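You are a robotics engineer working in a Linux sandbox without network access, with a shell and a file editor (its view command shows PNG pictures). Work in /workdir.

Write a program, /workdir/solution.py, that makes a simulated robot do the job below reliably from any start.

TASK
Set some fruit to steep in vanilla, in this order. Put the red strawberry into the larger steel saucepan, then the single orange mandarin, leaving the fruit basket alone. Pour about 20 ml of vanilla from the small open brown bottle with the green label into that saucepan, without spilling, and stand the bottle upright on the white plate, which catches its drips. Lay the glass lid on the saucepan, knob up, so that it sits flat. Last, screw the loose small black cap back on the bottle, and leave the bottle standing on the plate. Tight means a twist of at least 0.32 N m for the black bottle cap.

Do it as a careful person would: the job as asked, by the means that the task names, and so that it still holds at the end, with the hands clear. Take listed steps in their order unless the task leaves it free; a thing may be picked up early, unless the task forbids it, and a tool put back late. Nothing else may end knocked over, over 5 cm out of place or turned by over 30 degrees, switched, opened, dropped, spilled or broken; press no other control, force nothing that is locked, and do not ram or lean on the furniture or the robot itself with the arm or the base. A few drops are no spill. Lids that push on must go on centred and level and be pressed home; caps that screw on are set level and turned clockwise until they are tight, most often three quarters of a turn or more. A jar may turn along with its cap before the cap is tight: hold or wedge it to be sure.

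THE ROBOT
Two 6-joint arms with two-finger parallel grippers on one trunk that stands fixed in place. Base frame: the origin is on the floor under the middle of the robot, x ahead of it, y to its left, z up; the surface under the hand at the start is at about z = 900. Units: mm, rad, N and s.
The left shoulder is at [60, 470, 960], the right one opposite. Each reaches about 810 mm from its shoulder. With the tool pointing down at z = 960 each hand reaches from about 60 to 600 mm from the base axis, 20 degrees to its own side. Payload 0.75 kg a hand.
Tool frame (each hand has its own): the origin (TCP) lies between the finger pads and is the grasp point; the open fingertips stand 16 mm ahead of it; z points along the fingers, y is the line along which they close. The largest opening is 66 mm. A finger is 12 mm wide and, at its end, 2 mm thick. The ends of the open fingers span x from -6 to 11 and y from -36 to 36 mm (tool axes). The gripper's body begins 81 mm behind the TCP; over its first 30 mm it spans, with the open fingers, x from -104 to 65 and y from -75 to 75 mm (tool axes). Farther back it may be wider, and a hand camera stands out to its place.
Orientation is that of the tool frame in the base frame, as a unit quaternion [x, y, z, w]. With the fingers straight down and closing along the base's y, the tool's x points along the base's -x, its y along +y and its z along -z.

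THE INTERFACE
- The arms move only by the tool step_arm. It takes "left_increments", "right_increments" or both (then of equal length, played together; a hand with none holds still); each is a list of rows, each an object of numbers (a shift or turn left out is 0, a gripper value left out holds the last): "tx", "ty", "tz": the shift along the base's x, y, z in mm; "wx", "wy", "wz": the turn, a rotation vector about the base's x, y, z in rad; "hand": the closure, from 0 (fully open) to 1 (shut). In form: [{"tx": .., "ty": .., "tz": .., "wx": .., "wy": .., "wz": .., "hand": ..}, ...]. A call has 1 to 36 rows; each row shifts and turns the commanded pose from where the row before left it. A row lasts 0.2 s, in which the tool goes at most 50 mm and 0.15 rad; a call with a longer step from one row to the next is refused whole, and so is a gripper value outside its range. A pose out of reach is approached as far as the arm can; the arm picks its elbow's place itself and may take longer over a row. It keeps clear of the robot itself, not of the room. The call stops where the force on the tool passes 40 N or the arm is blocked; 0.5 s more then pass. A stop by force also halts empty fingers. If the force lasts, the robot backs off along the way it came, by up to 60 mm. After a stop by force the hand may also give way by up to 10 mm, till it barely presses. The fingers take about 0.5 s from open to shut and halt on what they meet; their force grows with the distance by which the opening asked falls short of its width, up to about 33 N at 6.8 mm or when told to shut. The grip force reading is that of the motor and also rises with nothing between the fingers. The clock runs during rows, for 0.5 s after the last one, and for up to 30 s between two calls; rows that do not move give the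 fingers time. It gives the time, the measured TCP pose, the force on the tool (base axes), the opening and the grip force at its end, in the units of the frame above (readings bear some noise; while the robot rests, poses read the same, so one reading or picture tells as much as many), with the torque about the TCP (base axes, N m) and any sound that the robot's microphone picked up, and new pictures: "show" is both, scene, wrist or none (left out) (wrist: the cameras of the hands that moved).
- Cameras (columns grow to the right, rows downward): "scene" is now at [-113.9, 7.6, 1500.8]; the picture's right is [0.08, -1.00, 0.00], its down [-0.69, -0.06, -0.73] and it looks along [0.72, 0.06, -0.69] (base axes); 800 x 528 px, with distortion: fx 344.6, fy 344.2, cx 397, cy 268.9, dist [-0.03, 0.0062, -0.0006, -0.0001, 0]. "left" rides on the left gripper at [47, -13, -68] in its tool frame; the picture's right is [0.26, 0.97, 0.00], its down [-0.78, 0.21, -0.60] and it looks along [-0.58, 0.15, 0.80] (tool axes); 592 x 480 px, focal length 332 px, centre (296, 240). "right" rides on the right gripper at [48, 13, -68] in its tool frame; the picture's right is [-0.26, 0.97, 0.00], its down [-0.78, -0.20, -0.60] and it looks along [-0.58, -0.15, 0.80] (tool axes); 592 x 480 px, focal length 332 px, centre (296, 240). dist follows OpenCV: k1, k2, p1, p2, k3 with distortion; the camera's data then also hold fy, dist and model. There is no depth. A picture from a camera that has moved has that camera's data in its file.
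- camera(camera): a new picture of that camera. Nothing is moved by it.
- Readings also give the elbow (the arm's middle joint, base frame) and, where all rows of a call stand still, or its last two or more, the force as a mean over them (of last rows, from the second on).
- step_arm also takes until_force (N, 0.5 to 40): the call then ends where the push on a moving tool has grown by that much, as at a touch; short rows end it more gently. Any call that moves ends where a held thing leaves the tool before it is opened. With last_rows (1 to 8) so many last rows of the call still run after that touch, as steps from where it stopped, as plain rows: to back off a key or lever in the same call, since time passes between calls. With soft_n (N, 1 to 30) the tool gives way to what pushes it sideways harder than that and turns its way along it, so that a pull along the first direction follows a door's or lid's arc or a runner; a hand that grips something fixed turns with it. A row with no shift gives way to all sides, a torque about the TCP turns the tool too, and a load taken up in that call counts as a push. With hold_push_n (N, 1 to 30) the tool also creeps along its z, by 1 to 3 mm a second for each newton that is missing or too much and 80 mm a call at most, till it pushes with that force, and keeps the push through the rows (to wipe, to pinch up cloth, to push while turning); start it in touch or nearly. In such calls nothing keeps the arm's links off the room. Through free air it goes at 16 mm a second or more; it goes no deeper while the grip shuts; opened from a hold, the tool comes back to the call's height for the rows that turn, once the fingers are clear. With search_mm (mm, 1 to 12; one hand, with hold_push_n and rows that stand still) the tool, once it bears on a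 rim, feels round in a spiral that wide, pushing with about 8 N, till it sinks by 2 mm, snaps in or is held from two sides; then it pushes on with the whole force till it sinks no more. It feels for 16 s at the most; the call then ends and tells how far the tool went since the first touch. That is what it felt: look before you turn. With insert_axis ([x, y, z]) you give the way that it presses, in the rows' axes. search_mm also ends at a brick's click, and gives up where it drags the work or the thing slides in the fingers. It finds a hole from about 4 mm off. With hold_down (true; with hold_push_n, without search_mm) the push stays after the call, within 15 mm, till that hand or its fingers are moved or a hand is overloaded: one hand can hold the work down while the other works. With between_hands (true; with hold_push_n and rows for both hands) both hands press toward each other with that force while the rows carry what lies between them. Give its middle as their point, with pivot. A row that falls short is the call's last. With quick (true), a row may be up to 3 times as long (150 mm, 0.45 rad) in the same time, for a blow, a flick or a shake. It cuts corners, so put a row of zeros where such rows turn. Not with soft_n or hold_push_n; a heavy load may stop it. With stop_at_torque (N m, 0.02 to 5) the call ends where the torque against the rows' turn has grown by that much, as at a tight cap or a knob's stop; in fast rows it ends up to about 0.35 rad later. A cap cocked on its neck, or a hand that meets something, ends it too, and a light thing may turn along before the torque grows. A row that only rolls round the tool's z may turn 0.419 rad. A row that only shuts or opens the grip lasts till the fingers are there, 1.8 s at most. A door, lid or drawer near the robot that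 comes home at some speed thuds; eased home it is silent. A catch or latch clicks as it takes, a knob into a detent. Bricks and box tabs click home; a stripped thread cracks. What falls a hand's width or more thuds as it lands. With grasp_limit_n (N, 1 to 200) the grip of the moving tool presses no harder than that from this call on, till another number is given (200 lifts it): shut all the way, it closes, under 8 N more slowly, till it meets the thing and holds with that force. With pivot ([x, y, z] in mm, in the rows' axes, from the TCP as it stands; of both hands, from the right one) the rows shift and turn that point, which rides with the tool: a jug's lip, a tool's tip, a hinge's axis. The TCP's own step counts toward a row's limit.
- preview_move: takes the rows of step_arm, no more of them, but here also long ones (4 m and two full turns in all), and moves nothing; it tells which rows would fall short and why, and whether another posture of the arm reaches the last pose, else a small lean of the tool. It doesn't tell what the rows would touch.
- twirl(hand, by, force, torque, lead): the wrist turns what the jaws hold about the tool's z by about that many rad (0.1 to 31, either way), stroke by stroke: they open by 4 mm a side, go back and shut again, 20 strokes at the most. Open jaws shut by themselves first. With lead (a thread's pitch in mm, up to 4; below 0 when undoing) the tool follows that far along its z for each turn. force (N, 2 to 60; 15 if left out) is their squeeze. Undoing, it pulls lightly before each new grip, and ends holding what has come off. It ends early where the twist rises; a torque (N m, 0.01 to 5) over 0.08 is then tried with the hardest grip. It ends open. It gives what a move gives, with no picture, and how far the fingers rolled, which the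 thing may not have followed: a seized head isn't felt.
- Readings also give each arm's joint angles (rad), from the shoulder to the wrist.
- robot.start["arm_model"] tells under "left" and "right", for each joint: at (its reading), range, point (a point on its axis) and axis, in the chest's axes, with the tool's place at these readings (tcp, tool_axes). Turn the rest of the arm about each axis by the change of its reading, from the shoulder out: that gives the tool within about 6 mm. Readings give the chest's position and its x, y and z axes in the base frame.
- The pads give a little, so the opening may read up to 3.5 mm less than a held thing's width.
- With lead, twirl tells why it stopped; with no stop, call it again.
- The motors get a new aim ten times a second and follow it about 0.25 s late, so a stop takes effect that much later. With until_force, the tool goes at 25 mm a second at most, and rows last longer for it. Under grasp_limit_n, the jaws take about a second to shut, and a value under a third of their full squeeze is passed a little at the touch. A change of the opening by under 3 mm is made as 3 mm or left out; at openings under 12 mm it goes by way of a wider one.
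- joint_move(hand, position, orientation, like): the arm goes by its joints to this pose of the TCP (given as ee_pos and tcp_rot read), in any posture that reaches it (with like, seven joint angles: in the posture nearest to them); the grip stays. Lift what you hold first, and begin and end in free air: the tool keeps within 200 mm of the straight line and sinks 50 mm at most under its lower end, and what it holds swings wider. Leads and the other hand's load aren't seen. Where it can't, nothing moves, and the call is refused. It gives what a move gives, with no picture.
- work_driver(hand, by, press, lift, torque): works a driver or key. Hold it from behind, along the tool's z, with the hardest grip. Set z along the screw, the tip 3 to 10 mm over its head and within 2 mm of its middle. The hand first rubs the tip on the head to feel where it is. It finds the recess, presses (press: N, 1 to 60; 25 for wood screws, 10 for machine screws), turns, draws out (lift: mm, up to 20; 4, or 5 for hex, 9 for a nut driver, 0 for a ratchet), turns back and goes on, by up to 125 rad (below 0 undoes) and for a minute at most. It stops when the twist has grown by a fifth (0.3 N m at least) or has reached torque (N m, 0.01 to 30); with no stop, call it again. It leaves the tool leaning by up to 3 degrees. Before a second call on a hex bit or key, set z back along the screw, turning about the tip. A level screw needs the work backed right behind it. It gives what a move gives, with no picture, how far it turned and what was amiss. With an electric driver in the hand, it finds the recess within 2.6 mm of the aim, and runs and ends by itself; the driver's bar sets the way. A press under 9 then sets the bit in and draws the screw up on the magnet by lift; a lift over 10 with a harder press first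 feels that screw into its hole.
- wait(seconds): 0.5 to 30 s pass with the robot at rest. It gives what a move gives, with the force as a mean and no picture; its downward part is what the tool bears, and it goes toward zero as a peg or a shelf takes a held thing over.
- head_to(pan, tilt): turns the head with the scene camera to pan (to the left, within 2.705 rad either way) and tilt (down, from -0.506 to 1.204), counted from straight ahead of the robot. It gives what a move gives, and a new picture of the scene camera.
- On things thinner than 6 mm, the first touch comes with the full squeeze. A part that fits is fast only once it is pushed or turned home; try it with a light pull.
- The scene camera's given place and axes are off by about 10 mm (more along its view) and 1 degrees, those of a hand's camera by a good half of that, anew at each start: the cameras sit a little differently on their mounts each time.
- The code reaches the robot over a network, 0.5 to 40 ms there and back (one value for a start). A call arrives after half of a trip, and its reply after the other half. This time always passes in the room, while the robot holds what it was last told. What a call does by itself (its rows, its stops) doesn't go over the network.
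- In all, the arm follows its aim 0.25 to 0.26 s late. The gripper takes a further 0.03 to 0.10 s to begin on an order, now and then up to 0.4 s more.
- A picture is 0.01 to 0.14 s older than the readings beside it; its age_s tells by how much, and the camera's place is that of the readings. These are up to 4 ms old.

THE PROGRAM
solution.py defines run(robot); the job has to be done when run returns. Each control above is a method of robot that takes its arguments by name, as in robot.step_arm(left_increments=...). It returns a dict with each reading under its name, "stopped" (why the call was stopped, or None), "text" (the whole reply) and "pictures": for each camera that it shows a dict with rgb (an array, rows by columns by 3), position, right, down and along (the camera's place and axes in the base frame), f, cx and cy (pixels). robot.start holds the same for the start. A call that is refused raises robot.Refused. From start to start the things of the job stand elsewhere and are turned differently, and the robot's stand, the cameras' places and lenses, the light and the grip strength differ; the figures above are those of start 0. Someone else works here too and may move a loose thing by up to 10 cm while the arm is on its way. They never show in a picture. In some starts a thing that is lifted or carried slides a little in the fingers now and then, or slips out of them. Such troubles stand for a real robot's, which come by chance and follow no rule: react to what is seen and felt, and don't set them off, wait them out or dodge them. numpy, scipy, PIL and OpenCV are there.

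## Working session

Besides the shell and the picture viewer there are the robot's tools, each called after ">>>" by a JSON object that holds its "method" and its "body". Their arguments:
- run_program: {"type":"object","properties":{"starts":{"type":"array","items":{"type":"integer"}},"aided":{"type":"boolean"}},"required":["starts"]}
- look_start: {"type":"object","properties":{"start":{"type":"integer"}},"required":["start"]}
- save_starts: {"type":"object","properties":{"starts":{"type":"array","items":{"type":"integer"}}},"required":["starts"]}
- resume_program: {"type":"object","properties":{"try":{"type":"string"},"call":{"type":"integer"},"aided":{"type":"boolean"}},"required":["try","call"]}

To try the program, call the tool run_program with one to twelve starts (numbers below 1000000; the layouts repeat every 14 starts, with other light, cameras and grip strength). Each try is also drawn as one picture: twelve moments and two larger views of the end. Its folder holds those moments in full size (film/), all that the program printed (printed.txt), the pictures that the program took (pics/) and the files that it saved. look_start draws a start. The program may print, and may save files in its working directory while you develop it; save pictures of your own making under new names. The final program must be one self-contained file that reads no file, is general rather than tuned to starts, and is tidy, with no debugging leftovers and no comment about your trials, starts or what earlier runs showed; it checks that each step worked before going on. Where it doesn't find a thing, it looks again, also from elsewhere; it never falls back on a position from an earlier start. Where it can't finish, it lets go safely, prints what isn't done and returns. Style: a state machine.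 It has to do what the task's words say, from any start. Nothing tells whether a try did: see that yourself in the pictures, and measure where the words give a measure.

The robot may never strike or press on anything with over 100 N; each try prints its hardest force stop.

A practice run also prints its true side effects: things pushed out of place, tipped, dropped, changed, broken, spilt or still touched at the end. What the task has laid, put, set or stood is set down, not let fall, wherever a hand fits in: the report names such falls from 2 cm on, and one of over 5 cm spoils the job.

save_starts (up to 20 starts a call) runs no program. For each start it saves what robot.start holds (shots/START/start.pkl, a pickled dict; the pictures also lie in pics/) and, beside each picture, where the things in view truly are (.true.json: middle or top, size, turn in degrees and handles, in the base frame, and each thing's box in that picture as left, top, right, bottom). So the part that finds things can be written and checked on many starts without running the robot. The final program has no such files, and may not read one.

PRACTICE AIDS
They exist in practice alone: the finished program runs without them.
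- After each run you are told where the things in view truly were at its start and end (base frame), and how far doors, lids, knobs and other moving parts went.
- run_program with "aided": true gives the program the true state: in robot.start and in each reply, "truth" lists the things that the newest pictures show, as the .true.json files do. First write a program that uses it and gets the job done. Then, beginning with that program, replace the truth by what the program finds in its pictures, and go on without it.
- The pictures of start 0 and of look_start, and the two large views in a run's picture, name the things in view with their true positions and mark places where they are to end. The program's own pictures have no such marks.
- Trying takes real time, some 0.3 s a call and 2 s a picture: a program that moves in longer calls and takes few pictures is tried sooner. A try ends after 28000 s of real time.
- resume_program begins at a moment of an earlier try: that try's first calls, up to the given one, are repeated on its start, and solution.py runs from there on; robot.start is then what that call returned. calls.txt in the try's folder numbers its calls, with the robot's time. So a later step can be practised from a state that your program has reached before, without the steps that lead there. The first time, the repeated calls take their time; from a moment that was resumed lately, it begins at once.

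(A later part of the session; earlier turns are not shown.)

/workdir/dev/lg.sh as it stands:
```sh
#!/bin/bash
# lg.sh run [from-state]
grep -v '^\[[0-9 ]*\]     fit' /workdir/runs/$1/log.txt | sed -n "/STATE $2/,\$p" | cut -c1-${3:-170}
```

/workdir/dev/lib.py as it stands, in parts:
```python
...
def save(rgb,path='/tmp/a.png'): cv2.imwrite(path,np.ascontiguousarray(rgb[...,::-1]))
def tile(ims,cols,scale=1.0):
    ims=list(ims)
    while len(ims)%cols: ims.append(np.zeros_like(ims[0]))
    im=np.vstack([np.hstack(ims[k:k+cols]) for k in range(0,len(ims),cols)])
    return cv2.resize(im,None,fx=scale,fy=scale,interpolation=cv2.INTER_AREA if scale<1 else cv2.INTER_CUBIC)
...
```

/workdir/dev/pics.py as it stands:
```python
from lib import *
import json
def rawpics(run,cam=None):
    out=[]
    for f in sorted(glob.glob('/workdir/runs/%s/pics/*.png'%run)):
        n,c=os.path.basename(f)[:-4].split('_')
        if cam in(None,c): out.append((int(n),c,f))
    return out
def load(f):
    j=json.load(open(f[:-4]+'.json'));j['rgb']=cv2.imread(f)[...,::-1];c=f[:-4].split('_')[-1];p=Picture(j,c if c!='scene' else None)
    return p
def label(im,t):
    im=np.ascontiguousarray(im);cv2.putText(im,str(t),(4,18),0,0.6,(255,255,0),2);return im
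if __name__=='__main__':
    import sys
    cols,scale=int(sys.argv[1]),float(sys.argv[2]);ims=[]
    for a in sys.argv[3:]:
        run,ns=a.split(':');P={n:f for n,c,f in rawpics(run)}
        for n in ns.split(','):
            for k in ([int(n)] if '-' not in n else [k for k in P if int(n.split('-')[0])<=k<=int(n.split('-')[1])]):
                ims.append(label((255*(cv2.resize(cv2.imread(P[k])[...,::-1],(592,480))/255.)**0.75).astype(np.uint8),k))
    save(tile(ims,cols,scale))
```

```bash
cd /workdir/dev; cat ../runs/050_start109/printed.txt | head -30; python - <<'E'
from pics import *
print([(n,c) for n,c,f in rawpics('050_start109') if n>300])
E
sed -n 325,480p ../runs/050_start109/calls.txt | cut -c1-140 | head -170
```

```text
take_lid: the lid is not where it was
tighten_cap: the fingers have lost the cap
tighten_cap: the fingers have lost the cap
tighten_cap: the fingers have lost the cap
take_cap: the bottle leaves no room to take the cap
take_cap: the bottle leaves no room to take the cap
take_cap: the bottle leaves no room to take the cap
take_cap: the bottle leaves no room to take the cap
take_cap: the bottle leaves no room to take the cap
take_cap: the bottle leaves no room to take the cap
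Not done: stand the bottle on the plate; screw the cap on; leave the bottle on the plate.
[(302, 'right'), (306, 'left'), (307, 'scene'), (310, 'right'), (313, 'right'), (317, 'right'), (321, 'left'), (323, 'left'), (325, 'left'), (329, 'left'), (332, 'left'), (337, 'right'), (339, 'right'), (340, 'right'), (346, 'right'), (353, 'right'), (355, 'right'), (387, 'left'), (390, 'left'), (392, 'left'), (395, 'left'), (398, 'left'), (404, 'right'), (406, 'right'), (430, 'left'), (432, 'left'), (434, 'left'), (437, 'left'), (440, 'left'), (447, 'right'), (449, 'right'), (470, 'left'), (471, 'scene'), (475, 'left'), (476, 'scene'), (478, 'left'), (481, 'left'), (486, 'left'), (488, 'right'), (489, 'right'), (491, 'scene'), (493, 'left'), (498, 'left'), (503, 'right'), (504, 'scene'), (510, 'left'), (511, 'scene'), (513, 'left'), (516, 'left'), (520, 'left'), (522, 'right'), (523, 'right'), (525, 'scene'), (527, 'left'), (532, 'left'), (537, 'right'), (538, 'scene'), (544, 'left'), (545, 'scene'), (547, 'left'), (551, 'left'), (555, 'left'), (557, 'right'), (558, 'right'), (560, 'scene'), (562, 'left'), (567, 'left'), (572, 'right'), (573, 'scene'), (579, 'left'), (580, 'scene'), (582, 'left'), (585, 'left'), (589, 'left'), (591, 'right'), (592, 'right'), (594, 'scene'), (596, 'left'), (601, 'left'), (604, 'right'), (605, 'scene'), (611, 'left'), (612, 'scene'), (614, 'left'), (617, 'left'), (621, 'left'), (623, 'right'), (624, 'right'), (626, 'scene'), (628, 'left'), (633, 'left'), (636, 'right'), (637, 'scene')]
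325 486.9 s step_arm
326 487.8 s step_arm
327 490.0 s step_arm
328 490.9 s step_arm
329 491.8 s step_arm
330 492.9 s step_arm
331 498.5 s step_arm
332 499.6 s step_arm
333 502.1 s step_arm
334 503.3 s step_arm
335 504.2 s step_arm
336 505.3 s step_arm
337 510.9 s step_arm
338 512.0 s step_arm
339 514.5 s step_arm
340 515.6 s step_arm
341 516.7 s step_arm
342 517.8 s step_arm
343 519.3 s step_arm
344 521.2 s step_arm
345 522.8 s step_arm
346 529.5 s step_arm
347 531.6 s step_arm
348 533.0 s step_arm
349 534.3 s step_arm
350 536.0 s step_arm
351 539.0 s step_arm
352 541.5 s step_arm
353 546.3 s step_arm
354 546.3 s camera
355 547.9 s step_arm
356 547.9 s camera
357 553.4 s step_arm
358 553.4 s camera
359 554.8 s step_arm
360 556.2 s step_arm
361 556.2 s camera
362 557.2 s step_arm
363 558.8 s step_arm
364 558.8 s camera
365 560.2 s step_arm
366 562.3 s step_arm
367 563.6 s step_arm
368 571.4 s step_arm
369 572.3 s step_arm
370 572.3 s camera
371 574.1 s step_arm
372 574.2 s camera
373 576.2 s step_arm
374 577.5 s step_arm
375 578.5 s step_arm
376 579.4 s step_arm
377 580.3 s step_arm
378 581.5 s step_arm
379 583.4 s step_arm
380 584.5 s step_arm
381 585.6 s step_arm
382 586.8 s step_arm
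383 588.3 s step_arm
384 590.2 s step_arm
385 591.8 s step_arm
386 598.5 s step_arm
387 600.6 s step_arm
388 602.0 s step_arm
389 603.5 s step_arm
390 605.2 s step_arm
391 608.1 s step_arm
392 610.7 s step_arm
393 615.5 s step_arm
394 615.5 s camera
395 617.2 s step_arm
396 617.3 s camera
397 622.7 s step_arm
398 622.7 s camera
399 624.1 s step_arm
400 625.5 s step_arm
401 625.5 s camera
402 626.5 s step_arm
403 628.1 s step_arm
404 628.1 s camera
405 629.5 s step_arm
406 631.6 s step_arm
407 633.2 s step_arm
408 640.9 s step_arm
409 641.8 s step_arm
410 641.9 s camera
411 643.7 s step_arm
412 643.7 s camera
413 645.6 s step_arm
414 647.0 s step_arm
415 648.1 s step_arm
416 649.2 s step_arm
417 650.1 s step_arm
418 651.3 s step_arm
419 652.4 s step_arm
420 653.5 s step_arm
421 655.4 s step_arm
422 656.6 s step_arm
423 658.1 s step_arm
424 660.0 s step_arm
425 661.6 s step_arm
426 668.3 s step_arm
427 670.5 s step_arm
428 671.8 s step_arm
429 673.3 s step_arm
430 675.0 s step_arm
431 679.9 s step_arm
432 679.9 s camera
433 680.6 s camera
434 682.4 s step_arm
435 683.7 s step_arm
436 684.8 s step_arm
437 684.9 s camera
438 685.6 s camera
439 690.9 s step_arm
440 690.9 s camera
441 692.4 s step_arm
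442 693.9 s step_arm
443 694.0 s camera
444 695.2 s step_arm
445 696.2 s step_arm
446 697.7 s step_arm
447 700.0 s step_arm
448 700.0 s camera
449 703.7 s step_arm
450 703.7 s camera
451 704.5 s camera
452 708.8 s step_arm
453 708.8 s camera
454 711.9 s step_arm
455 711.9 s camera
456 713.2 s step_arm
457 714.5 s step_arm
458 716.0 s step_arm
459 717.8 s step_arm
460 717.8 s camera
461 719.3 s step_arm
462 722.1 s step_arm
463 725.4 s step_arm
464 728.7 s step_arm
465 728.8 s camera
466 729.4 s camera
467 731.1 s step_arm
468 732.5 s step_arm
469 733.4 s step_arm
470 736.7 s step_arm
471 740.1 s step_arm
472 740.1 s camera
473 741.0 s camera
474 746.2 s step_arm
475 746.2 s camera
476 747.8 s step_arm
477 749.1 s step_arm
478 749.1 s camera
479 750.2 s step_arm
480 751.9 s step_arm
```

```bash
cd /workdir/dev; python pics.py 4 0.8 050_start109:310,313,317,332,337,339,340,346,353,355,387,390,392,395,398,404,406,430,447,449
```

```text
(no output)
```

View /tmp/a.png

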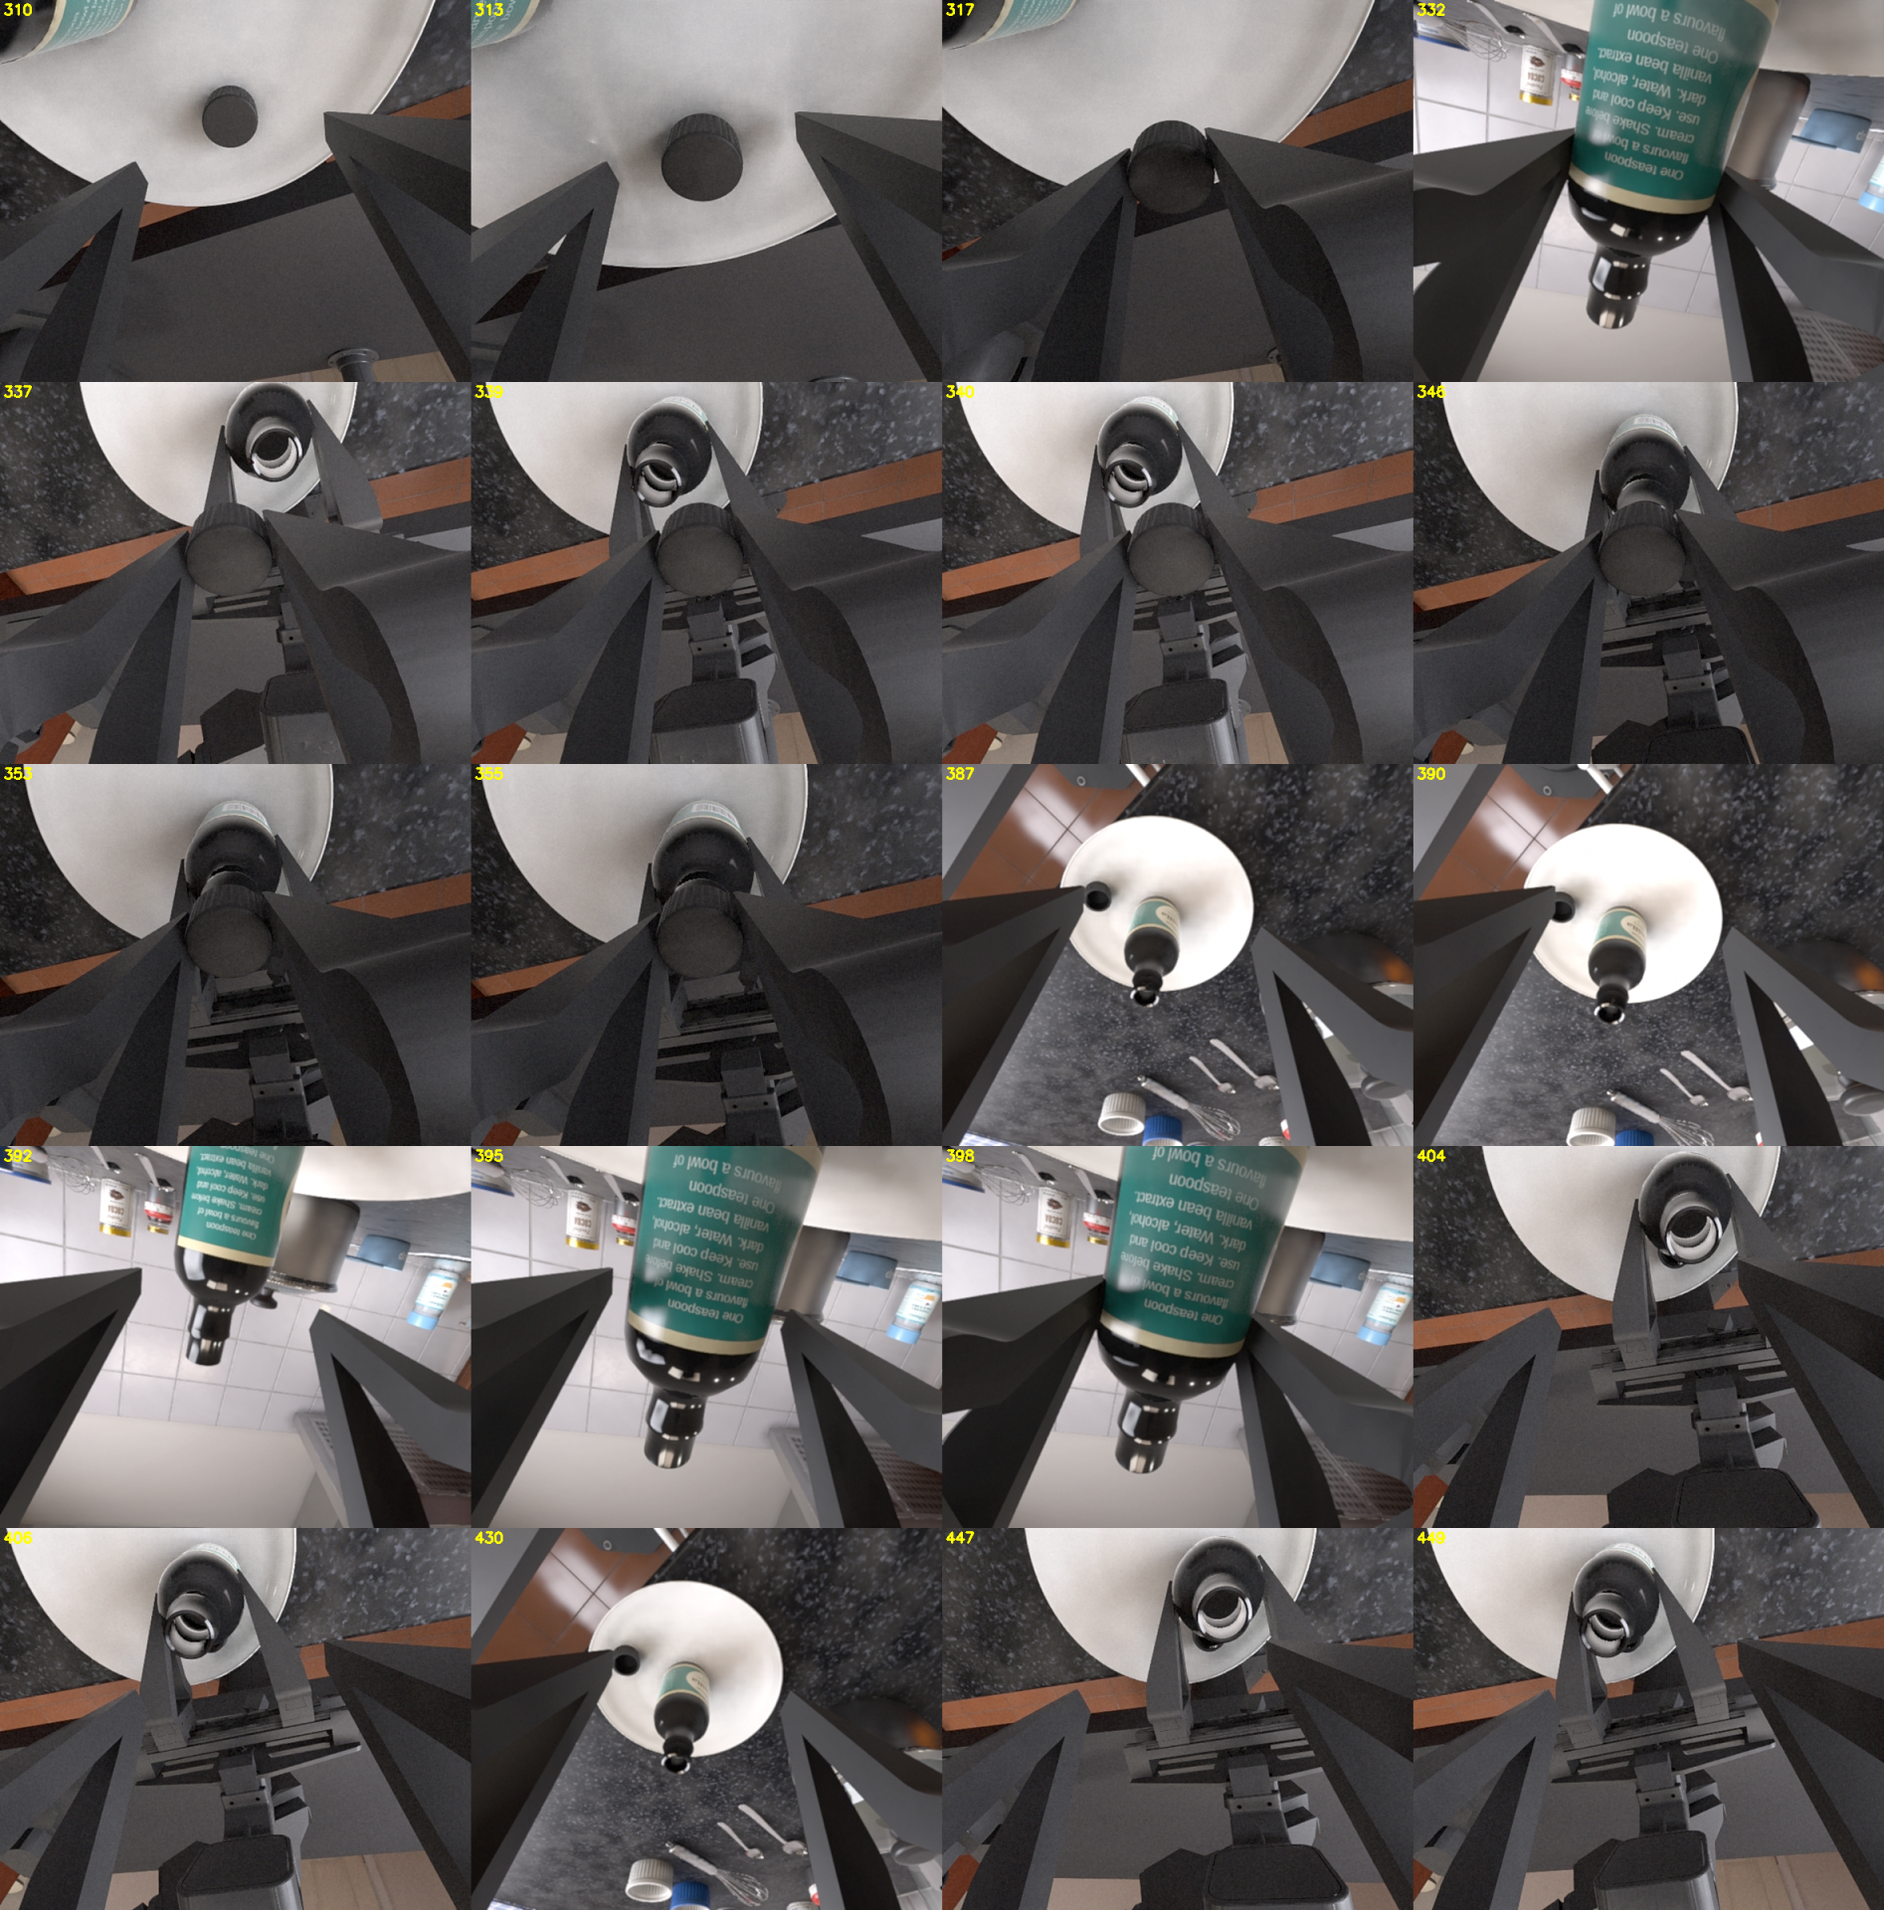

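```bash
cd /workdir/dev; sed -n 300,354p ../runs/050_start109/calls.txt | tr '\n' ';'; ls ../runs/050_start109/ ../runs/050_start109/film; cat parts/55_plans.py | sed -n 1,120p
```

```text
300 454.5 s step_arm;301 456.0 s step_arm;302 456.0 s camera;303 459.2 s step_arm;304 460.6 s step_arm;305 467.9 s step_arm;306 467.9 s camera;307 469.8 s step_arm;308 469.8 s camera;309 470.1 s camera;310 472.1 s step_arm;311 473.0 s step_arm;312 473.9 s step_arm;313 475.1 s step_arm;314 476.0 s step_arm;315 476.0 s camera;316 477.3 s step_arm;317 478.2 s step_arm;318 479.1 s step_arm;319 480.1 s step_arm;320 481.0 s step_arm;321 483.3 s step_arm;322 483.3 s camera;323 485.3 s step_arm;324 485.3 s camera;325 486.9 s step_arm;326 487.8 s step_arm;327 490.0 s step_arm;328 490.9 s step_arm;329 491.8 s step_arm;330 492.9 s step_arm;331 498.5 s step_arm;332 499.6 s step_arm;333 502.1 s step_arm;334 503.3 s step_arm;335 504.2 s step_arm;336 505.3 s step_arm;337 510.9 s step_arm;338 512.0 s step_arm;339 514.5 s step_arm;340 515.6 s step_arm;341 516.7 s step_arm;342 517.8 s step_arm;343 519.3 s step_arm;344 521.2 s step_arm;345 522.8 s step_arm;346 529.5 s step_arm;347 531.6 s step_arm;348 533.0 s step_arm;349 534.3 s step_arm;350 536.0 s step_arm;351 539.0 s step_arm;352 541.5 s step_arm;353 546.3 s step_arm;354 546.3 s camera;../runs/050_start109/:
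calls.txt
film
film.png
pics
printed.txt
solution.py

../runs/050_start109/film:
00_0s.png
01_82s.png
02_125s.png
03_202s.png
04_277s.png
05_387s.png
06_548s.png
07_675s.png
08_729s.png
09_820s.png
10_894s.png
11_951s.png
# ----------------------------------------------------------------------------------------------
# Plans: how to stand at a thing, how to reach into the pan, how to pour, where to look from
# ----------------------------------------------------------------------------------------------

class Grip:
    """How a thing is held: pinched at this height over its underside, this far ahead of the TCP.

    The fingers then stand at this width, and the thing may turn in them by about swivel. One with
    a rim of some radius is pinched there, by a hand that is rolled a quarter turn.
    """

    def __init__(self, height, depth, width, force, precision, swivel, tilts, aside=3.0, rim=0.0):
        self.height, self.pinch, self.width, self.force = height, np.array([aside, 0, depth]), width, force
        self.precision, self.swivel, self.tilts, self.rim = precision, swivel, np.radians(tilts), rim

    def fits(self, opening):
        return abs(opening - self.width) < max(0.27 * self.width, 4) and opening < MAX_OPENING - 1

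    def hold(self, tilt):
        """The thing's pose in the tool frame."""
        axes = tool_axes(0, tilt, np.pi / 2 if self.rim else 0)
        return Pose([-self.rim, 0, self.height] - axes @ self.pinch, axes).inverse()


GRIPS = {"strawberry": Grip(18.5, 11.5, 35, 5, 1.5, 0.0, (0, 12, 24, 36), 5.0),
         "mandarin": Grip(24, 11, 60, 5, 1.4, 0.0, (0, 12, 24, 36, 48), 5.0),
         "bottle": Grip(40, 1, 47, 200, 1.8, 0.05, (60,)),
         "lid": Grip(KNOB_HEIGHT, 5, 39, 200, 1.4, 0.02, (0, 15, 30, 40, 48, 55, 60, 65, 70)),
         "cap": Grip(8.5, 10, 26, 12, 1.1, 0.02, (0, 4, 8), 0.5),
         "pan": Grip(PAN_HEIGHT - 1, 8, 5, 20, 1.5, 0.0, (36, 43, 50, 58), rim=PAN_RIM - 2.5)}
STEADYING = Grip(61, 7, 47, 200, 1.8, 0.05, (75,)).hold(np.radians(75))
TWISTING = Grip(8.5, 4, 26, 12, 1.1, 0.02, (0,), 2.5).hold(0)
STANDOFF, LIFT = 55.0, 22.0
PAN_IN_REACH = 655.0    # up to this far from a shoulder, the hand gets down to the pan's floor
PAN_LEEWAY = 44.0       # how far from its own place the pan may be left


def leaned_out(hand, pose, most=0.3):
    """The pose, with the hand leaning outward as far as the arm needs to reach it."""
    axis = np.cross(heading(bearing(hand, pose.p)), UP)
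    for lean in np.arange(0, most + 0.01, 0.03):
        leaned = pose.turned(lean * axis, pose.p)
        if span(hand, leaned) < FULL_SPAN:
            break
    return leaned


class Stance:
    """A tool pose at a thing, with the pose drawn back from it and the one lifted over it."""

    def __init__(self, hand, place, yaw, held):
        self.hand, self.place, self.yaw, self.held, self.cost = hand, place, yaw, held, 0.0
        self.down = Pose(place, rot_z(yaw)) @ held.inverse()

    @property
    def back(self):
        return leaned_out(self.hand, self.down.shifted(-STANDOFF * self.down.R[:, 2]))

    @property
    def up(self):
        return leaned_out(self.hand, self.down.shifted(LIFT * UP))

    def at(self, place, held=None):
        return Stance(self.hand, place, self.yaw, held or self.held)


def forearm_roll(hand, pose):
    return inverse(hand, pose, slack=1.0)[3]


def plan_stance(room, hand, name, place, held, like=0.0, onward=()):
    """The best heading from which to take or put a thing held in this way, or None.

    The forearm's roll stays near like, so that the thing keeps level on its way. The hand must
    also be able to shift the thing to the places onward.
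    """
    hand_points, options, best = hand_skin(hand, MAX_OPENING), [], None
    for turn in np.linspace(-3, 3, 41):
        stance = Stance(hand, place, bearing(hand, place) + turn, held)
        strains = [strain(hand, stance.at(spot).down) for spot in (place, *onward)]
        if None not in strains:
            stance.cost = sum(strains) + 0.1 * abs(turn) + 0.4 * abs(forearm_roll(hand, stance.down) - like)
            options.append(stance)
    for stance in sorted(options, key=lambda option: option.cost):
        if best is not None and stance.cost > best.cost:
            break
        back, points = stance.back, stance.down.place(hand_points)
        strains = strain(hand, back), strain(hand, stance.up)
        swept = np.vstack([points, back.place(hand_points), forearm_skin(hand, inverse(hand, stance.down))]
                          + [points + spot - place for spot in onward])
        space = min(room.above_ground(points[hand_points[:, 2] < -60]) + 3, room.clearance(swept, [name]))
        if None not in strains and space > 6 and room.above_ground(points) > 1:
            stance.cost += 0.3 * max(strains) + 0.08 * max(20 - space, 0)
            best = stance if best is None or stance.cost < best.cost else best
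    return best


def plan_grasp(room, hand, name, like=0.0):
    """The best stance from which to take a thing where it stands, or None."""
    best = None
    for tilt in GRIPS[name].tilts:
        if best is not None and best.cost < 1.5 * tilt:
            break
        stance = plan_stance(room, hand, name, room.places[name], GRIPS[name].hold(tilt), like)
        if stance is not None:
            stance.cost += 1.5 * tilt
            best = stance if best is None or stance.cost < best.cost else best
    return best


def plan_drawing(room, home, least_gain):
    """The hand that draws the pan nearer and the place, near its home, to draw it to; or None."""
    pan, best = room.places["pan"], None
    others = Room()
    others.places = {name: place for name, place in room.places.items() if not room.in_pan(place)}
    gain = min(flat_distance(pan, SHOULDER[hand]) for hand in HANDS) - least_gain

    def is_free(spot):
        return (flat_distance(spot, room.places["plate"]) > PAN_RIM + PLATE_RIM
                and others.clearance(spot[None] + UP) > PAN_RIM + 13)
```

```bash
cd /workdir/dev; ./lg.sh 049_start39 tighten_cap 200 | head -120; cat devkit.py; cat e21.py
```

```text
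[326 456] STATE tighten_cap rss 354 301
[329 460]   settled right [-0.7  0.2 -0.3] [ 0.1 -0.1  0. ] 1
[332 466]   stroke q5 -1.55 w 25.3 twist 0.00 -> 0.07 cap-bottle [-2. -2. 59.] tilts 3 4 yaws 120.0 172.0 b [350.0, -33.0, 970.0] False
[336 472]   settled right [-0.3 -0.7  3.1] [ 0.3 -0.1 -0.2] 1
[339 478]   stroke q5 -1.55 w 25.4 twist 0.00 -> 0.05 cap-bottle [-3. -2. 59.] tilts 3 3 yaws 52.0 171.0 b [350.0, -33.0, 970.0] False
[343 484]   settled right [-0.8  0.1 -4.1] [-0.1  0.1 -0.1] 1
[346 490]   stroke q5 -1.54 w 25.4 twist 0.00 -> 0.08 cap-bottle [-3. -2. 58.] tilts 3 3 yaws -17.0 171.0 b [350.0, -32.0, 969.0] False
[350 496]   settled right [-0.2 -0.8 -0.5] [ 0.5 -0.3 -0.1] 1
[353 501]   stroke q5 -1.56 w 25.2 twist 0.00 -> 0.21 cap-bottle [-2. -2. 57.] tilts 3 3 yaws -84.0 170.0 b [350.0, -32.0, 969.0] False
[355 502]   stroke q5 -1.54 w 25.2 twist 0.00 -> 0.21 cap-bottle [-2. -2. 57.] tilts 3 3 yaws -85.0 170.0 b [350.0, -32.0, 969.0] False
[357 504]   stroke q5 -1.52 w 25.2 twist 0.00 -> 0.22 cap-bottle [-2. -2. 57.] tilts 3 3 yaws -86.0 170.0 b [350.0, -32.0, 969.0] False
[359 505]   stroke q5 -1.50 w 25.2 twist 0.00 -> 0.22 cap-bottle [-2. -2. 57.] tilts 3 3 yaws -87.0 169.0 b [350.0, -32.0, 969.0] False
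[361 506]   stroke q5 -1.49 w 25.2 twist 0.00 -> 0.26 cap-bottle [-3. -2. 57.] tilts 3 3 yaws -88.0 169.0 b [350.0, -32.0, 969.0] False
[363 508]   stroke q5 -1.47 w 25.2 twist 0.00 -> 0.25 cap-bottle [-2. -2. 57.] tilts 3 3 yaws -89.0 168.0 b [349.0, -32.0, 969.0] False
[365 509]   stroke q5 -1.45 w 25.2 twist 0.00 -> 0.27 cap-bottle [-2. -2. 57.] tilts 3 3 yaws -90.0 168.0 b [349.0, -32.0, 969.0] False
[367 510]   stroke q5 -1.43 w 25.2 twist 0.00 -> 0.33 cap-bottle [-2. -2. 57.] tilts 3 3 yaws -91.0 168.0 b [349.0, -32.0, 969.0] False
[369 512]   stroke q5 -1.41 w 25.2 twist 0.00 -> 0.31 cap-bottle [-2. -2. 57.] tilts 3 3 yaws -93.0 168.0 b [349.0, -32.0, 969.0] False
[371 513]   stroke q5 -1.39 w 25.2 twist 0.00 -> 0.37 cap-bottle [-2. -2. 57.] tilts 3 3 yaws -94.0 167.0 b [349.0, -32.0, 969.0] False
[373 514]   stroke q5 -1.37 w 25.2 twist 0.00 -> 0.32 cap-bottle [-2. -2. 57.] tilts 3 3 yaws -95.0 167.0 b [349.0, -32.0, 969.0] False
[375 516]   stroke q5 -1.35 w 25.2 twist 0.00 -> 0.36 cap-bottle [-2. -2. 57.] tilts 3 3 yaws -96.0 167.0 b [349.0, -32.0, 969.0] False
[377 517]   stroke q5 -1.34 w 25.2 twist 0.00 -> 0.39 cap-bottle [-2. -2. 57.] tilts 3 3 yaws -97.0 167.0 b [349.0, -32.0, 969.0] False
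[379 518]   stroke q5 -1.31 w 25.2 twist 0.00 -> 0.43 cap-bottle [-2. -2. 57.] tilts 3 3 yaws -98.0 166.0 b [349.0, -32.0, 969.0] False
[381 520]   stroke q5 -1.30 w 25.2 twist 0.00 -> 0.44 cap-bottle [-2. -2. 56.] tilts 3 3 yaws -99.0 166.0 b [349.0, -32.0, 970.0] False
[385 526]   settled right [-0.4 -0.  -1.4] [ 0.1 -0.2 -0. ] 1
[387 532] TRUTH moved black bottle cap [347.0, -34.0, 1026.0] [341.0, -32.0, 1027.0] 3 tcp [array([ 348.6,  -36.4, 1032.3]), array([345.5, -33.2, 970. ])]
[388 532]   stroke q5 -1.56 w 23.9 twist 0.00 -> 0.44 cap-bottle [-3. -2. 57.] tilts 3 3 yaws -133.0 144.0 b [344.0, -30.0, 970.0] False
[390 533]   stroke q5 -1.54 w 23.6 twist 0.00 -> 0.35 cap-bottle [-3. -2. 57.] tilts 3 3 yaws -133.0 144.0 b [344.0, -30.0, 970.0] False
[392 535]   stroke q5 -1.51 w 23.2 twist 0.00 -> 0.19 cap-bottle [-3. -1. 57.] tilts 3 3 yaws -132.0 144.0 b [344.0, -30.0, 969.0] False
[392 535] TROUBLE tighten_cap the fingers have lost the cap
[392 535] STATE recover rss 354 301
[398 548] TRUTH moved black bottle cap [342.0, -31.0, 1025.0] [365.0, 5.0, 1027.0] 2 tcp [array([ 356.3, -425.6, 1170.4]), array([347.8, -31.6, 970. ])]
[398 548]   settled left [1.  1.4 1.7] [-0.3 -0.7 -0.1] 0
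[399 549]   shifted [374.3   0.8 904.9] [375.2   2.7 906. ]
[400 551] TRUTH moved vanilla extract bottle [364.0, 4.0, 969.0] [363.0, 1.0, 968.0] 0 tcp [array([ 355.7, -425.9, 1170.4]), array([369.2,   1.3, 970.6])]
[400 551] TRUTH moved black bottle cap [365.0, 5.0, 1025.0] [363.0, 1.0, 1025.0] 0 tcp [array([ 355.7, -425.9, 1170.4]), array([369.2,   1.3, 970.6])]
[401 552] STATE hold_bottle rss 354 301
[405 563]   sight plate [375.    2.6 900. ] truth ([374.0, 5.0, 910.0], 0) [1546]
[406 564] FRUIT mandarin [629.0, 77.0, 933.0] 172 -31.0 real/sim 5.6
[407 564]   sight bottle [364.3  -0.9 906. ] truth ([363.0, 1.0, 968.0], 0) [1601]
[409 570]   align bottle False [-2.7 -2.   1.3] [-0.7 -0.2 -0. ] 0.99 0.61 ([363.0, 1.0, 968.0], 0)
[410 571]   settled left [ 0.3 -1.   1.1] [-0.5  0.1 -0.2] 0
[412 572]   align bottle False [-0.1  0.3 -1.3] [0. 0. 0.] 0.94 0.60 ([363.0, 1.0, 968.0], 0)
[413 573]   settled left [-0.3  0.4 -1. ] [0.3 0.1 0.2] 1
[414 575]   took bottle left w47.8 tilt 75 [-0.5  0.5 -1.2] [0.3 0.2 0.3]
[415 575]   hold bottle w47.8 [0.1 0.1 0.3] [-0.  -0.3  0.1] 0.89 0.48 False ([363.0, 1.0, 968.0], 0)
[415 575] STATE return_to_cap rss 354 301
[417 578] TRUTH moved black bottle cap [363.0, 1.0, 1025.0] [352.0, -29.0, 1030.0] 1 tcp [array([ 353.9, -424.2, 1165.8]), array([358.8,  -1.7, 972.9])]
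[417 578]   settled left [-0.6 -1.5 -2.3] [ 0.3 -0.3 -0.3] 0
[418 580] TRUTH moved black bottle cap [352.0, -29.0, 1030.0] [351.0, -30.0, 1025.0] 2 tcp [array([ 353.9, -424.2, 1165.8]), array([348.1, -29.4, 979. ])]
[418 580]   shifted [354.2 -29.  906. ] [354.  -29.1 906.7]
[423 590]   mouth [ 352.   -34.  1029.3] [ 0.1 -2.  -0.2] 0.65 2.00 ([352.0, -30.0, 968.0], 2)
[426 595]   settled right [ 0.2 -0.6  0.1] [-0.1 -0.3  0.1] 1
[426 595] STATE tighten_cap rss 354 301
[430 600]   settled right [0.2 0.  2.1] [ 0.2  0.  -0.1] 1
[432 605] TRUTH moved black bottle cap [351.0, -31.0, 1025.0] [344.0, -32.0, 1027.0] 3 tcp [array([ 350.2,  -35.1, 1027.4]), array([348. , -31.2, 972.5])]
[432 605] STOP stopped in row 18 (right hand): the force on the tool passed its limit at 40 N (the readings ar spans [583, 523]
[433 605]   stroke q5 -1.66 w 22.6 twist 0.00 -> 0.08 cap-bottle [-3.  0. 56.] tilts 3 3 yaws -141.0 135.0 b [347.0, -32.0, 971.0] True
[433 605] TROUBLE tighten_cap the fingers have lost the cap
[433 605] STATE recover rss 354 301
[438 618] TRUTH moved black bottle cap [343.0, -32.0, 1026.0] [369.0, 5.0, 1035.0] 2 tcp [array([ 355.9, -425.6, 1164.4]), array([345.7, -33.7, 973.9])]
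[438 618]   settled left [ 0.   1.4 -7.7] [ 0.2  0.3 -0.4] 0
[439 620] TRUTH moved black bottle cap [369.0, 5.0, 1035.0] [369.0, 9.0, 1025.0] 3 tcp [array([ 355.3, -425.7, 1164.5]), array([369.6,   1.1, 983.8])]
[439 620]   shifted [374.8   2.8 906.5] [375.    2.6 906. ]
[440 621] TRUTH moved vanilla extract bottle [370.0, 7.0, 969.0] [372.0, 4.0, 968.0] 0 tcp [array([ 355.2, -426.3, 1164.2]), array([369.1,   3.6, 973.6])]
[440 621] TRUTH moved black bottle cap [369.0, 9.0, 1025.0] [372.0, 4.0, 1025.0] 0 tcp [array([ 355.2, -426.3, 1164.2]), array([369.1,   3.6, 973.6])]
[441 623] STATE hold_bottle rss 354 301
[445 633]   sight plate [375.    2.4 900. ] truth ([374.0, 5.0, 910.0], 0) [1499]
[447 634]   sight bottle [373.4   1.8 906. ] truth ([372.0, 4.0, 968.0], 0) [1567]
[449 640]   align bottle False [-4.1 -2.1 -0.3] [-1.   0.2  0.1] 1.02 0.61 ([372.0, 4.0, 968.0], 0)
[450 641]   settled left [ 2.1 -0.4 -0.3] [-0.2 -0.  -0. ] 0
[452 642]   align bottle False [ 0.6  0.2 -0.8] [ 0.1  0.  -0. ] 0.94 0.61 ([372.0, 4.0, 968.0], 0)
[453 644]   settled left [-0.4  0.1 -0.5] [ 0.3 -0.1  0.2] 1
[454 645]   took bottle left w47.0 tilt 75 [-0.6  0.9 -0.7] [ 0.3 -0.1  0.3]
[455 645]   hold bottle w47.0 [-0.2  0.3  0.1] [-0.  -0.3  0. ] 0.85 0.48 False ([372.0, 4.0, 968.0], 0)
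[455 645] STATE return_to_cap rss 354 303
[457 649] TRUTH moved black bottle cap [372.0, 3.0, 1025.0] [352.0, -30.0, 1031.0] 1 tcp [array([ 356.1, -425.4, 1167.3]), array([368. ,   0.6, 971.8])]
[457 649]   settled left [-1.4 -1.  -3.1] [ 0.2 -0.  -0.1] 0
[458 650] TRUTH moved black bottle cap [352.0, -30.0, 1031.0] [351.0, -31.0, 1025.0] 2 tcp [array([ 356.1, -425.4, 1167.3]), array([348.9, -30.3, 978.9])]
[458 650]   shifted [354.  -29.3 906.1] [353.9 -29.2 906.7]
[463 660]   mouth [ 351.6  -34.2 1028.8] [-0.2 -1.9 -0.7] 0.67 2.00 ([352.0, -30.0, 968.0], 2)
[468 667]   settled right [0.2 0.6 0.8] [ 0.2  0.1 -0. ] 3
[468 667] STATE tighten_cap rss 354 303
[470 670]   settled right [-0.5  0.1 -0.2] [ 0.  -0.5  0. ] 0
[472 676] TRUTH moved black bottle cap [350.0, -31.0, 1025.0] [348.0, -34.0, 1027.0] 2 tcp [array([ 350.3,  -34.9, 1029.8]), array([347. , -32.5, 972.1])]
[473 676]   stroke q5 -1.65 w 25.6 twist 0.00 -> 0.45 cap-bottle [-2. -1. 57.] tilts 2 2 yaws -142.0 134.0 b [350.0, -33.0, 970.0] False
[475 677]   stroke q5 -1.63 w 25.6 twist 0.00 -> 0.36 cap-bottle [-2. -1. 57.] tilts 2 2 yaws -142.0 134.0 b [350.0, -33.0, 970.0] False
[477 679]   stroke q5 -1.60 w 25.4 twist 0.00 -> 0.36 cap-bottle [-2. -1. 56.] tilts 2 2 yaws -142.0 134.0 b [350.0, -33.0, 971.0] False
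[479 680]   stroke q5 -1.58 w 25.4 twist 0.00 -> 0.37 cap-bottle [-2. -1. 56.] tilts 2 2 yaws -142.0 134.0 b [350.0, -33.0, 971.0] False
[481 681]   stroke q5 -1.56 w 25.3 twist 0.00 -> 0.36 cap-bottle [-2. -1. 56.] tilts 2 2 yaws -142.0 134.0 b [350.0, -33.0, 971.0] False
[483 683]   stroke q5 -1.54 w 25.4 twist 0.00 -> 0.35 cap-bottle [-1. -1. 56.] tilts 2 2 yaws -142.0 134.0 b [350.0, -33.0, 971.0] False
[485 684]   stroke q5 -1.53 w 25.3 twist 0.00 -> 0.43 cap-bottle [-1. -1. 57.] tilts 2 2 yaws -142.0 134.0 b [350.0, -33.0, 970.0] False
[487 685]   stroke q5 -1.51 w 25.3 twist 0.00 -> 0.48 cap-bottle [-1. -1. 57.] tilts 2 2 yaws -142.0 134.0 b [350.0, -33.0, 970.0] False
[489 687]   stroke q5 -1.50 w 25.3 twist 0.00 -> 0.46 cap-bottle [-1. -1. 57.] tilts 2 2 yaws -142.0 134.0 b [350.0, -33.0, 970.0] False
[491 688]   stroke q5 -1.47 w 25.3 twist 0.00 -> 0.54 cap-bottle [-1. -1. 57.] tilts 2 2 yaws -142.0 134.0 b [350.0, -33.0, 970.0] False
[491 688] STATE leave_bottle rss 354 303
[495 699] TRUTH moved black bottle cap [349.0, -33.0, 1025.0] [375.0, 5.0, 1025.0] 1 tcp [array([ 355.1, -427.6, 1168.2]), array([345.6, -33.7, 971.3])]
[495 699]   settled left [ 0.3 -0.1  3. ] [-0.6 -0.7 -0.5] 0
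[496 700]   shifted [376.1   2.8 905.7] [375.    2.4 906. ]
[498 703] STATE inspect rss 354 303
[500 708]   sight bottle [375.5   2.9 906. ] truth ([374.0, 5.0, 968.0], 0) [1582]
[500 708] STATE await_calm rss 354 278
[504 722] FRUIT strawberry [569.0, 144.0, 921.0] 103 56.0 real/sim 1.0
[504 722] FRUIT mandarin [631.0, 62.0, 927.0] 177 -22.0 real/sim 1.0
[505 722]   calm 7.810958859182762
[507 725]   calm 7.830839041797587
[508 731] FRUIT strawberry [569.0, 144.0, 921.0] 103 56.0 real/sim 1.0
[508 731] FRUIT mandarin [631.0, 62.0, 927.0] 177 -22.0 real/sim 1.0
import resource, pickle, os, time, traceback
np.set_printoptions(precision=1,suppress=True,linewidth=200)
TN={'pan':'saucepan','plate':'side plate','lid':'saucepan lid','strawberry':'strawberry','mandarin':'mandarin','bottle':'vanilla extract bottle','cap':'black bottle cap'}
LOG=[];G={}
def log(*a): LOG.append('[%d %.0f] '%(G['spy'].n,G['spy'].last.get('time',0))+' '.join(str(x) for x in a))
def say(*a): log(*a);print(LOG[-1])
class Spy:
    def __init__(s,robot): s.robot=robot;s.start=s.last=robot.start;s.Refused=robot.Refused;s.truth={};s.fruit={};s.n=0;s.note(robot.start);s.notes=[];G['spy']=s;s.npic=0
    def note(s,r):
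        for t in r.get('truth',[]) or []:
            o=s.truth.get(t['name'])
            if o and t['name'] in TN.values() and t['name'] not in G['job'].stowed and np.linalg.norm(np.array(o['centre'])-t['centre'])>3 and t['name'] not in [TN.get(a.load) for a in G['job'].arms.values()]: log('TRUTH moved',t['name'],o['centre'],t['centre'],t.get('tilt'),'tcp',[a.pose.p for a in G['job'].arms.values()])
            if t['name'] in('strawberry','mandarin') and 'job' in G and 'poured' in G['job'].done:
                o=s.fruit.get(t['name'])
                if o is None or r.get('time',0)-o[0]>8: log('FRUIT',t['name'],t['centre'],t.get('tilt'),t.get('yaw'),'real/sim %.1f'%(sum(n[1] for n in s.notes[-10:])/max(s.notes[-1][2]-s.notes[-10][2],1) if len(s.notes)>10 and s.notes[-1][2] and s.notes[-10][2] else 0));s.fruit[t['name']]=(r.get('time',0),)
            s.truth[t['name']]=t
    def __getattr__(s,name):
        def f(**k):
            t0=time.time();r=getattr(s.robot,name)(**k);s.notes.append((name,time.time()-t0,r.get('time')));s.n+=1
            if 'time' in r: s.last=r
            s.note(r)
            if r.get('stopped'): log('STOP',r['stopped'][:95],'spans',[round(span(h,a.pose)) for h,a in G['job'].arms.items()])
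            for l in r['text'].split('\n'):
                if 'sound' in l or 'heard' in l: say(l)
            if name=='twirl' or 'search_mm' in k: log(name,' | '.join(l for l in r['text'].split('\n') if not l.startswith(('left_','right_','chest','head','time'))))
            return r
        return f
def keep(tag,*x):
    with open('keep.pkl','ab') as f: pickle.dump([tuple(pack(y) for y in (tag,)+x)],f)
    return x[0]
def tr(name):
    t=G['spy'].truth.get(TN[name]);return t and (t['centre'],t.get('tilt'))+((t.get('yaw'),) if name=='pan' else ())
def err(a,b): e=a.step_to(b);return '%s %s'%(e[:3],np.degrees(e[3:]))
def rel(hand=None):
    spy=G['spy']
    if not spy.truth: return ''
    spy.camera(camera=hand or [a.hand for a in G['job'].arms.values() if a.load=='cap'][0]);c,b=spy.truth[TN['cap']],spy.truth[TN['bottle']]
    return 'cap-bottle %s tilts %s %s yaws %s %s b %s'%(np.array(c['centre'])-b['centre'],c.get('tilt'),b.get('tilt'),c['yaw'],b['yaw'],b['centre'])
def note(tag,*a):
    if tag=='fit': log('    fit',a[0],a[1],a[2].p,'%.2f %.2f'%a[3:])
    elif tag=='sight':
        log('  sight',a[0],a[2],'truth',tr(a[0]),[getattr(p,'matches',0)*(1 if p.located else -1) for p in a[1]][:2])
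        if len(a[1])==1: keep('sight',a[1][0],a[0],a[2],G['spy'].n)
    elif tag=='settled': log('  settled',a[0].hand,err(a[0].pose,a[1]),a[2])
    elif tag=='hold': log('  hold',a[0].load,'w%.1f'%a[0].opening,err(a[0].held,a[2]),'%.2f %.2f'%a[3:],a[1].located,tr(a[0].load));keep('hold',a[1],a[0].load,a[0].mount,a[2],G['spy'].n)
    elif tag=='took': log('  took',a[1],a[0].hand,'w%.1f'%a[0].opening,'tilt %.0f'%np.degrees(angle_between(a[2].down.R[:,2],-UP)),err(a[0].pose,a[2].down))
    elif tag=='lowered': log('  lowered',a[0].load,err(a[0].pose,a[1].down))
    elif tag=='descended': log('  descended fall %.0f'%a[1].fall,err(a[0].pose,a[1].poses[-1]))
    elif tag=='survey':
        for p in a[0]: keep('survey',p)
    elif tag=='glance':
        log('  glance',a[0],a[1],a[2],'%.2f'%a[3])
    elif tag=='align': log('  align',a[1],a[2].located,err(Pose(a[3]),a[4]),'%.2f %.2f'%a[5:],tr(a[1]));keep('fit',a[2],a[1],a[4],G['spy'].n)
    elif tag=='lid': log('  lid seen',a[1].p-a[2],np.degrees(rotvec(rot(np.cross(UP,a[1].R[:,2])))),'%.2f %.2f'%a[3:],tr('lid'));keep('fit',a[0],'lid',a[1],G['spy'].n)
    elif tag=='mouth':
        log('  mouth',a[2].p,a[2].p-a[1].p,'%.2f %.2f'%a[3:],tr('bottle'))
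        for p in a[0]: keep('fit',p,'mouth' if G['job'].capper.load else 'capped',a[2],G['spy'].n)
    elif tag=='dry':
        for p in a[0]: keep('dry',p,a[1],G['spy'].n)
    elif tag=='drew': log('  drew w%.1f'%a[0].opening,err(a[0].pose,a[1].down))
    elif tag=='pouring': log('  pouring tilt %.1f stains %.0f'%a[1:3],tr('bottle'));keep('pour',a[0],a[1],a[3],G['spy'].n)
    elif tag=='seating': log('  seating',a[0],rel())
    elif tag=='stroke': log('  stroke q5 %.2f w %.1f twist %.2f -> %.2f'%(a[0].joints[5],a[0].opening,a[1],a[0].twist),rel(a[0].hand),bool(a[2]))
    elif tag=='state':
        if a[0] in G['until'] or a[0]=='recover' and G.get('strict'): raise Halt
    elif tag=='trouble': log('TROUBLE',*a)
    elif tag=='keep': keep(*a,G['spy'].n)
    else: log(' ',tag,*a)
def pack(x):
    if isinstance(x,Picture): return {**x.__dict__,'grey':None,'tones':{},'pose':(x.pose.p,x.pose.R),'clear':np.packbits(x.clear)}
    return (x.p,x.R) if isinstance(x,Pose) else x
def dump():
    open('log.txt','w').write('\n'.join(LOG)+'\n')
def freeze(x):
    if isinstance(x,(Pose,Speckles,CounterMap,Room)): return ('@',type(x).__name__,freeze(x.__dict__))
    return {k:freeze(v) for k,v in x.items()} if isinstance(x,dict) else x
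def thaw(x):
    if isinstance(x,tuple) and len(x)==3 and isinstance(x[0],str) and x[0]=='@':
        c=globals()[x[1]];o=c.__new__(c);o.__dict__.update(thaw(x[2]));return o
    return {k:thaw(v) for k,v in x.items()} if isinstance(x,dict) else x
def save_state(job,state):
    if job.rig.map is None: return
    if not G.get('mapsaved'): G['mapsaved']=1;pickle.dump(freeze(job.rig.map),open('map.pkl','wb'))
    pickle.dump(freeze({'job':{k:v for k,v in job.__dict__.items() if k not in('rig','arms','capper')},'capper':job.capper and job.capper.hand,'readings':{k:v for k,v in job.rig.readings.items() if k not in('pictures','truth')},'arms':{h:{k:v for k,v in a.__dict__.items() if k!='rig'} for h,a in job.arms.items()}}),open('state_%d.pkl'%G['spy'].n,'wb'))
def load_state(job,run,n):
    d=thaw(pickle.load(open('/workdir/runs/%s/state_%d.pkl'%(run,n),'rb')));job.__dict__.update(d['job']);job.rig.map=thaw(pickle.load(open('/workdir/runs/%s/map.pkl'%run,'rb')))
    job.rig.readings={**d['readings'],**job.rig.readings};G['spy'].n=n
    for h,a in job.arms.items(): a.__dict__.update(d['arms'][h])
    job.capper=job.arms.get(d.get('capper'))
class Halt(Exception): pass
def states(job,until=(),hook=None):
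    G['until'],G['hook']=until,hook
    try: job.work()
    except Halt: log('END')
def run(robot):
    spy=Spy(robot);G['job']=job=Job(spy)
    try: body(job,spy)
    except Exception: say(traceback.format_exc()[-900:])
    finally:
        dump();print('sim %.0f s, real %.0f s'%(spy.last.get('time',0),sum(n[1] for n in spy.notes)))
def body(job,spy):
    def dose(self,arm,watcher,way): self.done.add('poured');self.tip(arm,way,60,30)
    Job.dose=dose
    states(job)
```

```bash
cd /workdir/dev; python - <<'E'
from pics import *
ims=[]
for run,ns in (('050_start109',(346,353,355)),):
    P={n:f for n,c,f in rawpics(run)}
    for n in ns:
        im=cv2.imread(P[n])[...,::-1]; print(im.shape, json.load(open(P[n][:-4]+'.json')))
        im=(255*(im[30:300,170:440]/255.)**0.5).astype(np.uint8)
        ims.append(label(cv2.resize(im,None,fx=2,fy=2,interpolation=cv2.INTER_CUBIC),n))
for run in ('050_start100','050_start101','050_start102'):
    P=rawpics(run)
    print(run,[(n,c) for n,c,f in P if n>300][:40])
save(tile(ims,3,1))
E
```

```text
(480, 592, 3) {'position': [394.5, -58.2, 1122.9], 'right': [-0.3069, -0.9501, -0.0555], 'down': [-0.7498, 0.2055, 0.6289], 'along': [-0.5861, 0.2347, -0.7755], 'f': 331.9, 'cx': 296.0, 'cy': 240.0, 'age_s': 0.141}
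(480, 592, 3) {'position': [393.5, -59.8, 1111.3], 'right': [-0.3085, -0.948, -0.0779], 'down': [-0.7588, 0.1958, 0.6213], 'along': [-0.5737, 0.2507, -0.7797], 'f': 331.9, 'cx': 296.0, 'cy': 240.0, 'age_s': 0.137}
(480, 592, 3) {'position': [395.0, -58.0, 1102.7], 'right': [-0.3096, -0.9486, -0.0664], 'down': [-0.7512, 0.2012, 0.6287], 'along': [-0.583, 0.2445, -0.7749], 'f': 331.9, 'cx': 296.0, 'cy': 240.0, 'age_s': 0.122}
050_start100 [(303, 'right'), (309, 'left'), (311, 'left'), (312, 'left'), (315, 'left'), (320, 'left'), (364, 'left'), (368, 'left'), (370, 'left'), (372, 'left')]
050_start101 [(301, 'left'), (304, 'left'), (308, 'left'), (309, 'scene'), (313, 'right'), (315, 'right'), (319, 'right'), (321, 'right'), (322, 'right'), (329, 'right'), (333, 'right'), (335, 'right'), (339, 'right'), (342, 'right'), (343, 'scene'), (345, 'right'), (348, 'right'), (352, 'right'), (356, 'left'), (358, 'left'), (360, 'left'), (364, 'left'), (367, 'left'), (372, 'right'), (374, 'right'), (375, 'right'), (379, 'right'), (381, 'right'), (383, 'right'), (420, 'right'), (425, 'left'), (427, 'left'), (429, 'left')]
050_start102 [(302, 'right'), (307, 'right'), (311, 'left'), (313, 'left'), (315, 'left'), (319, 'left'), (322, 'left'), (327, 'right'), (329, 'right'), (330, 'right'), (334, 'right'), (341, 'right'), (380, 'right'), (384, 'left'), (386, 'left'), (388, 'left'), (390, 'left')]
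```

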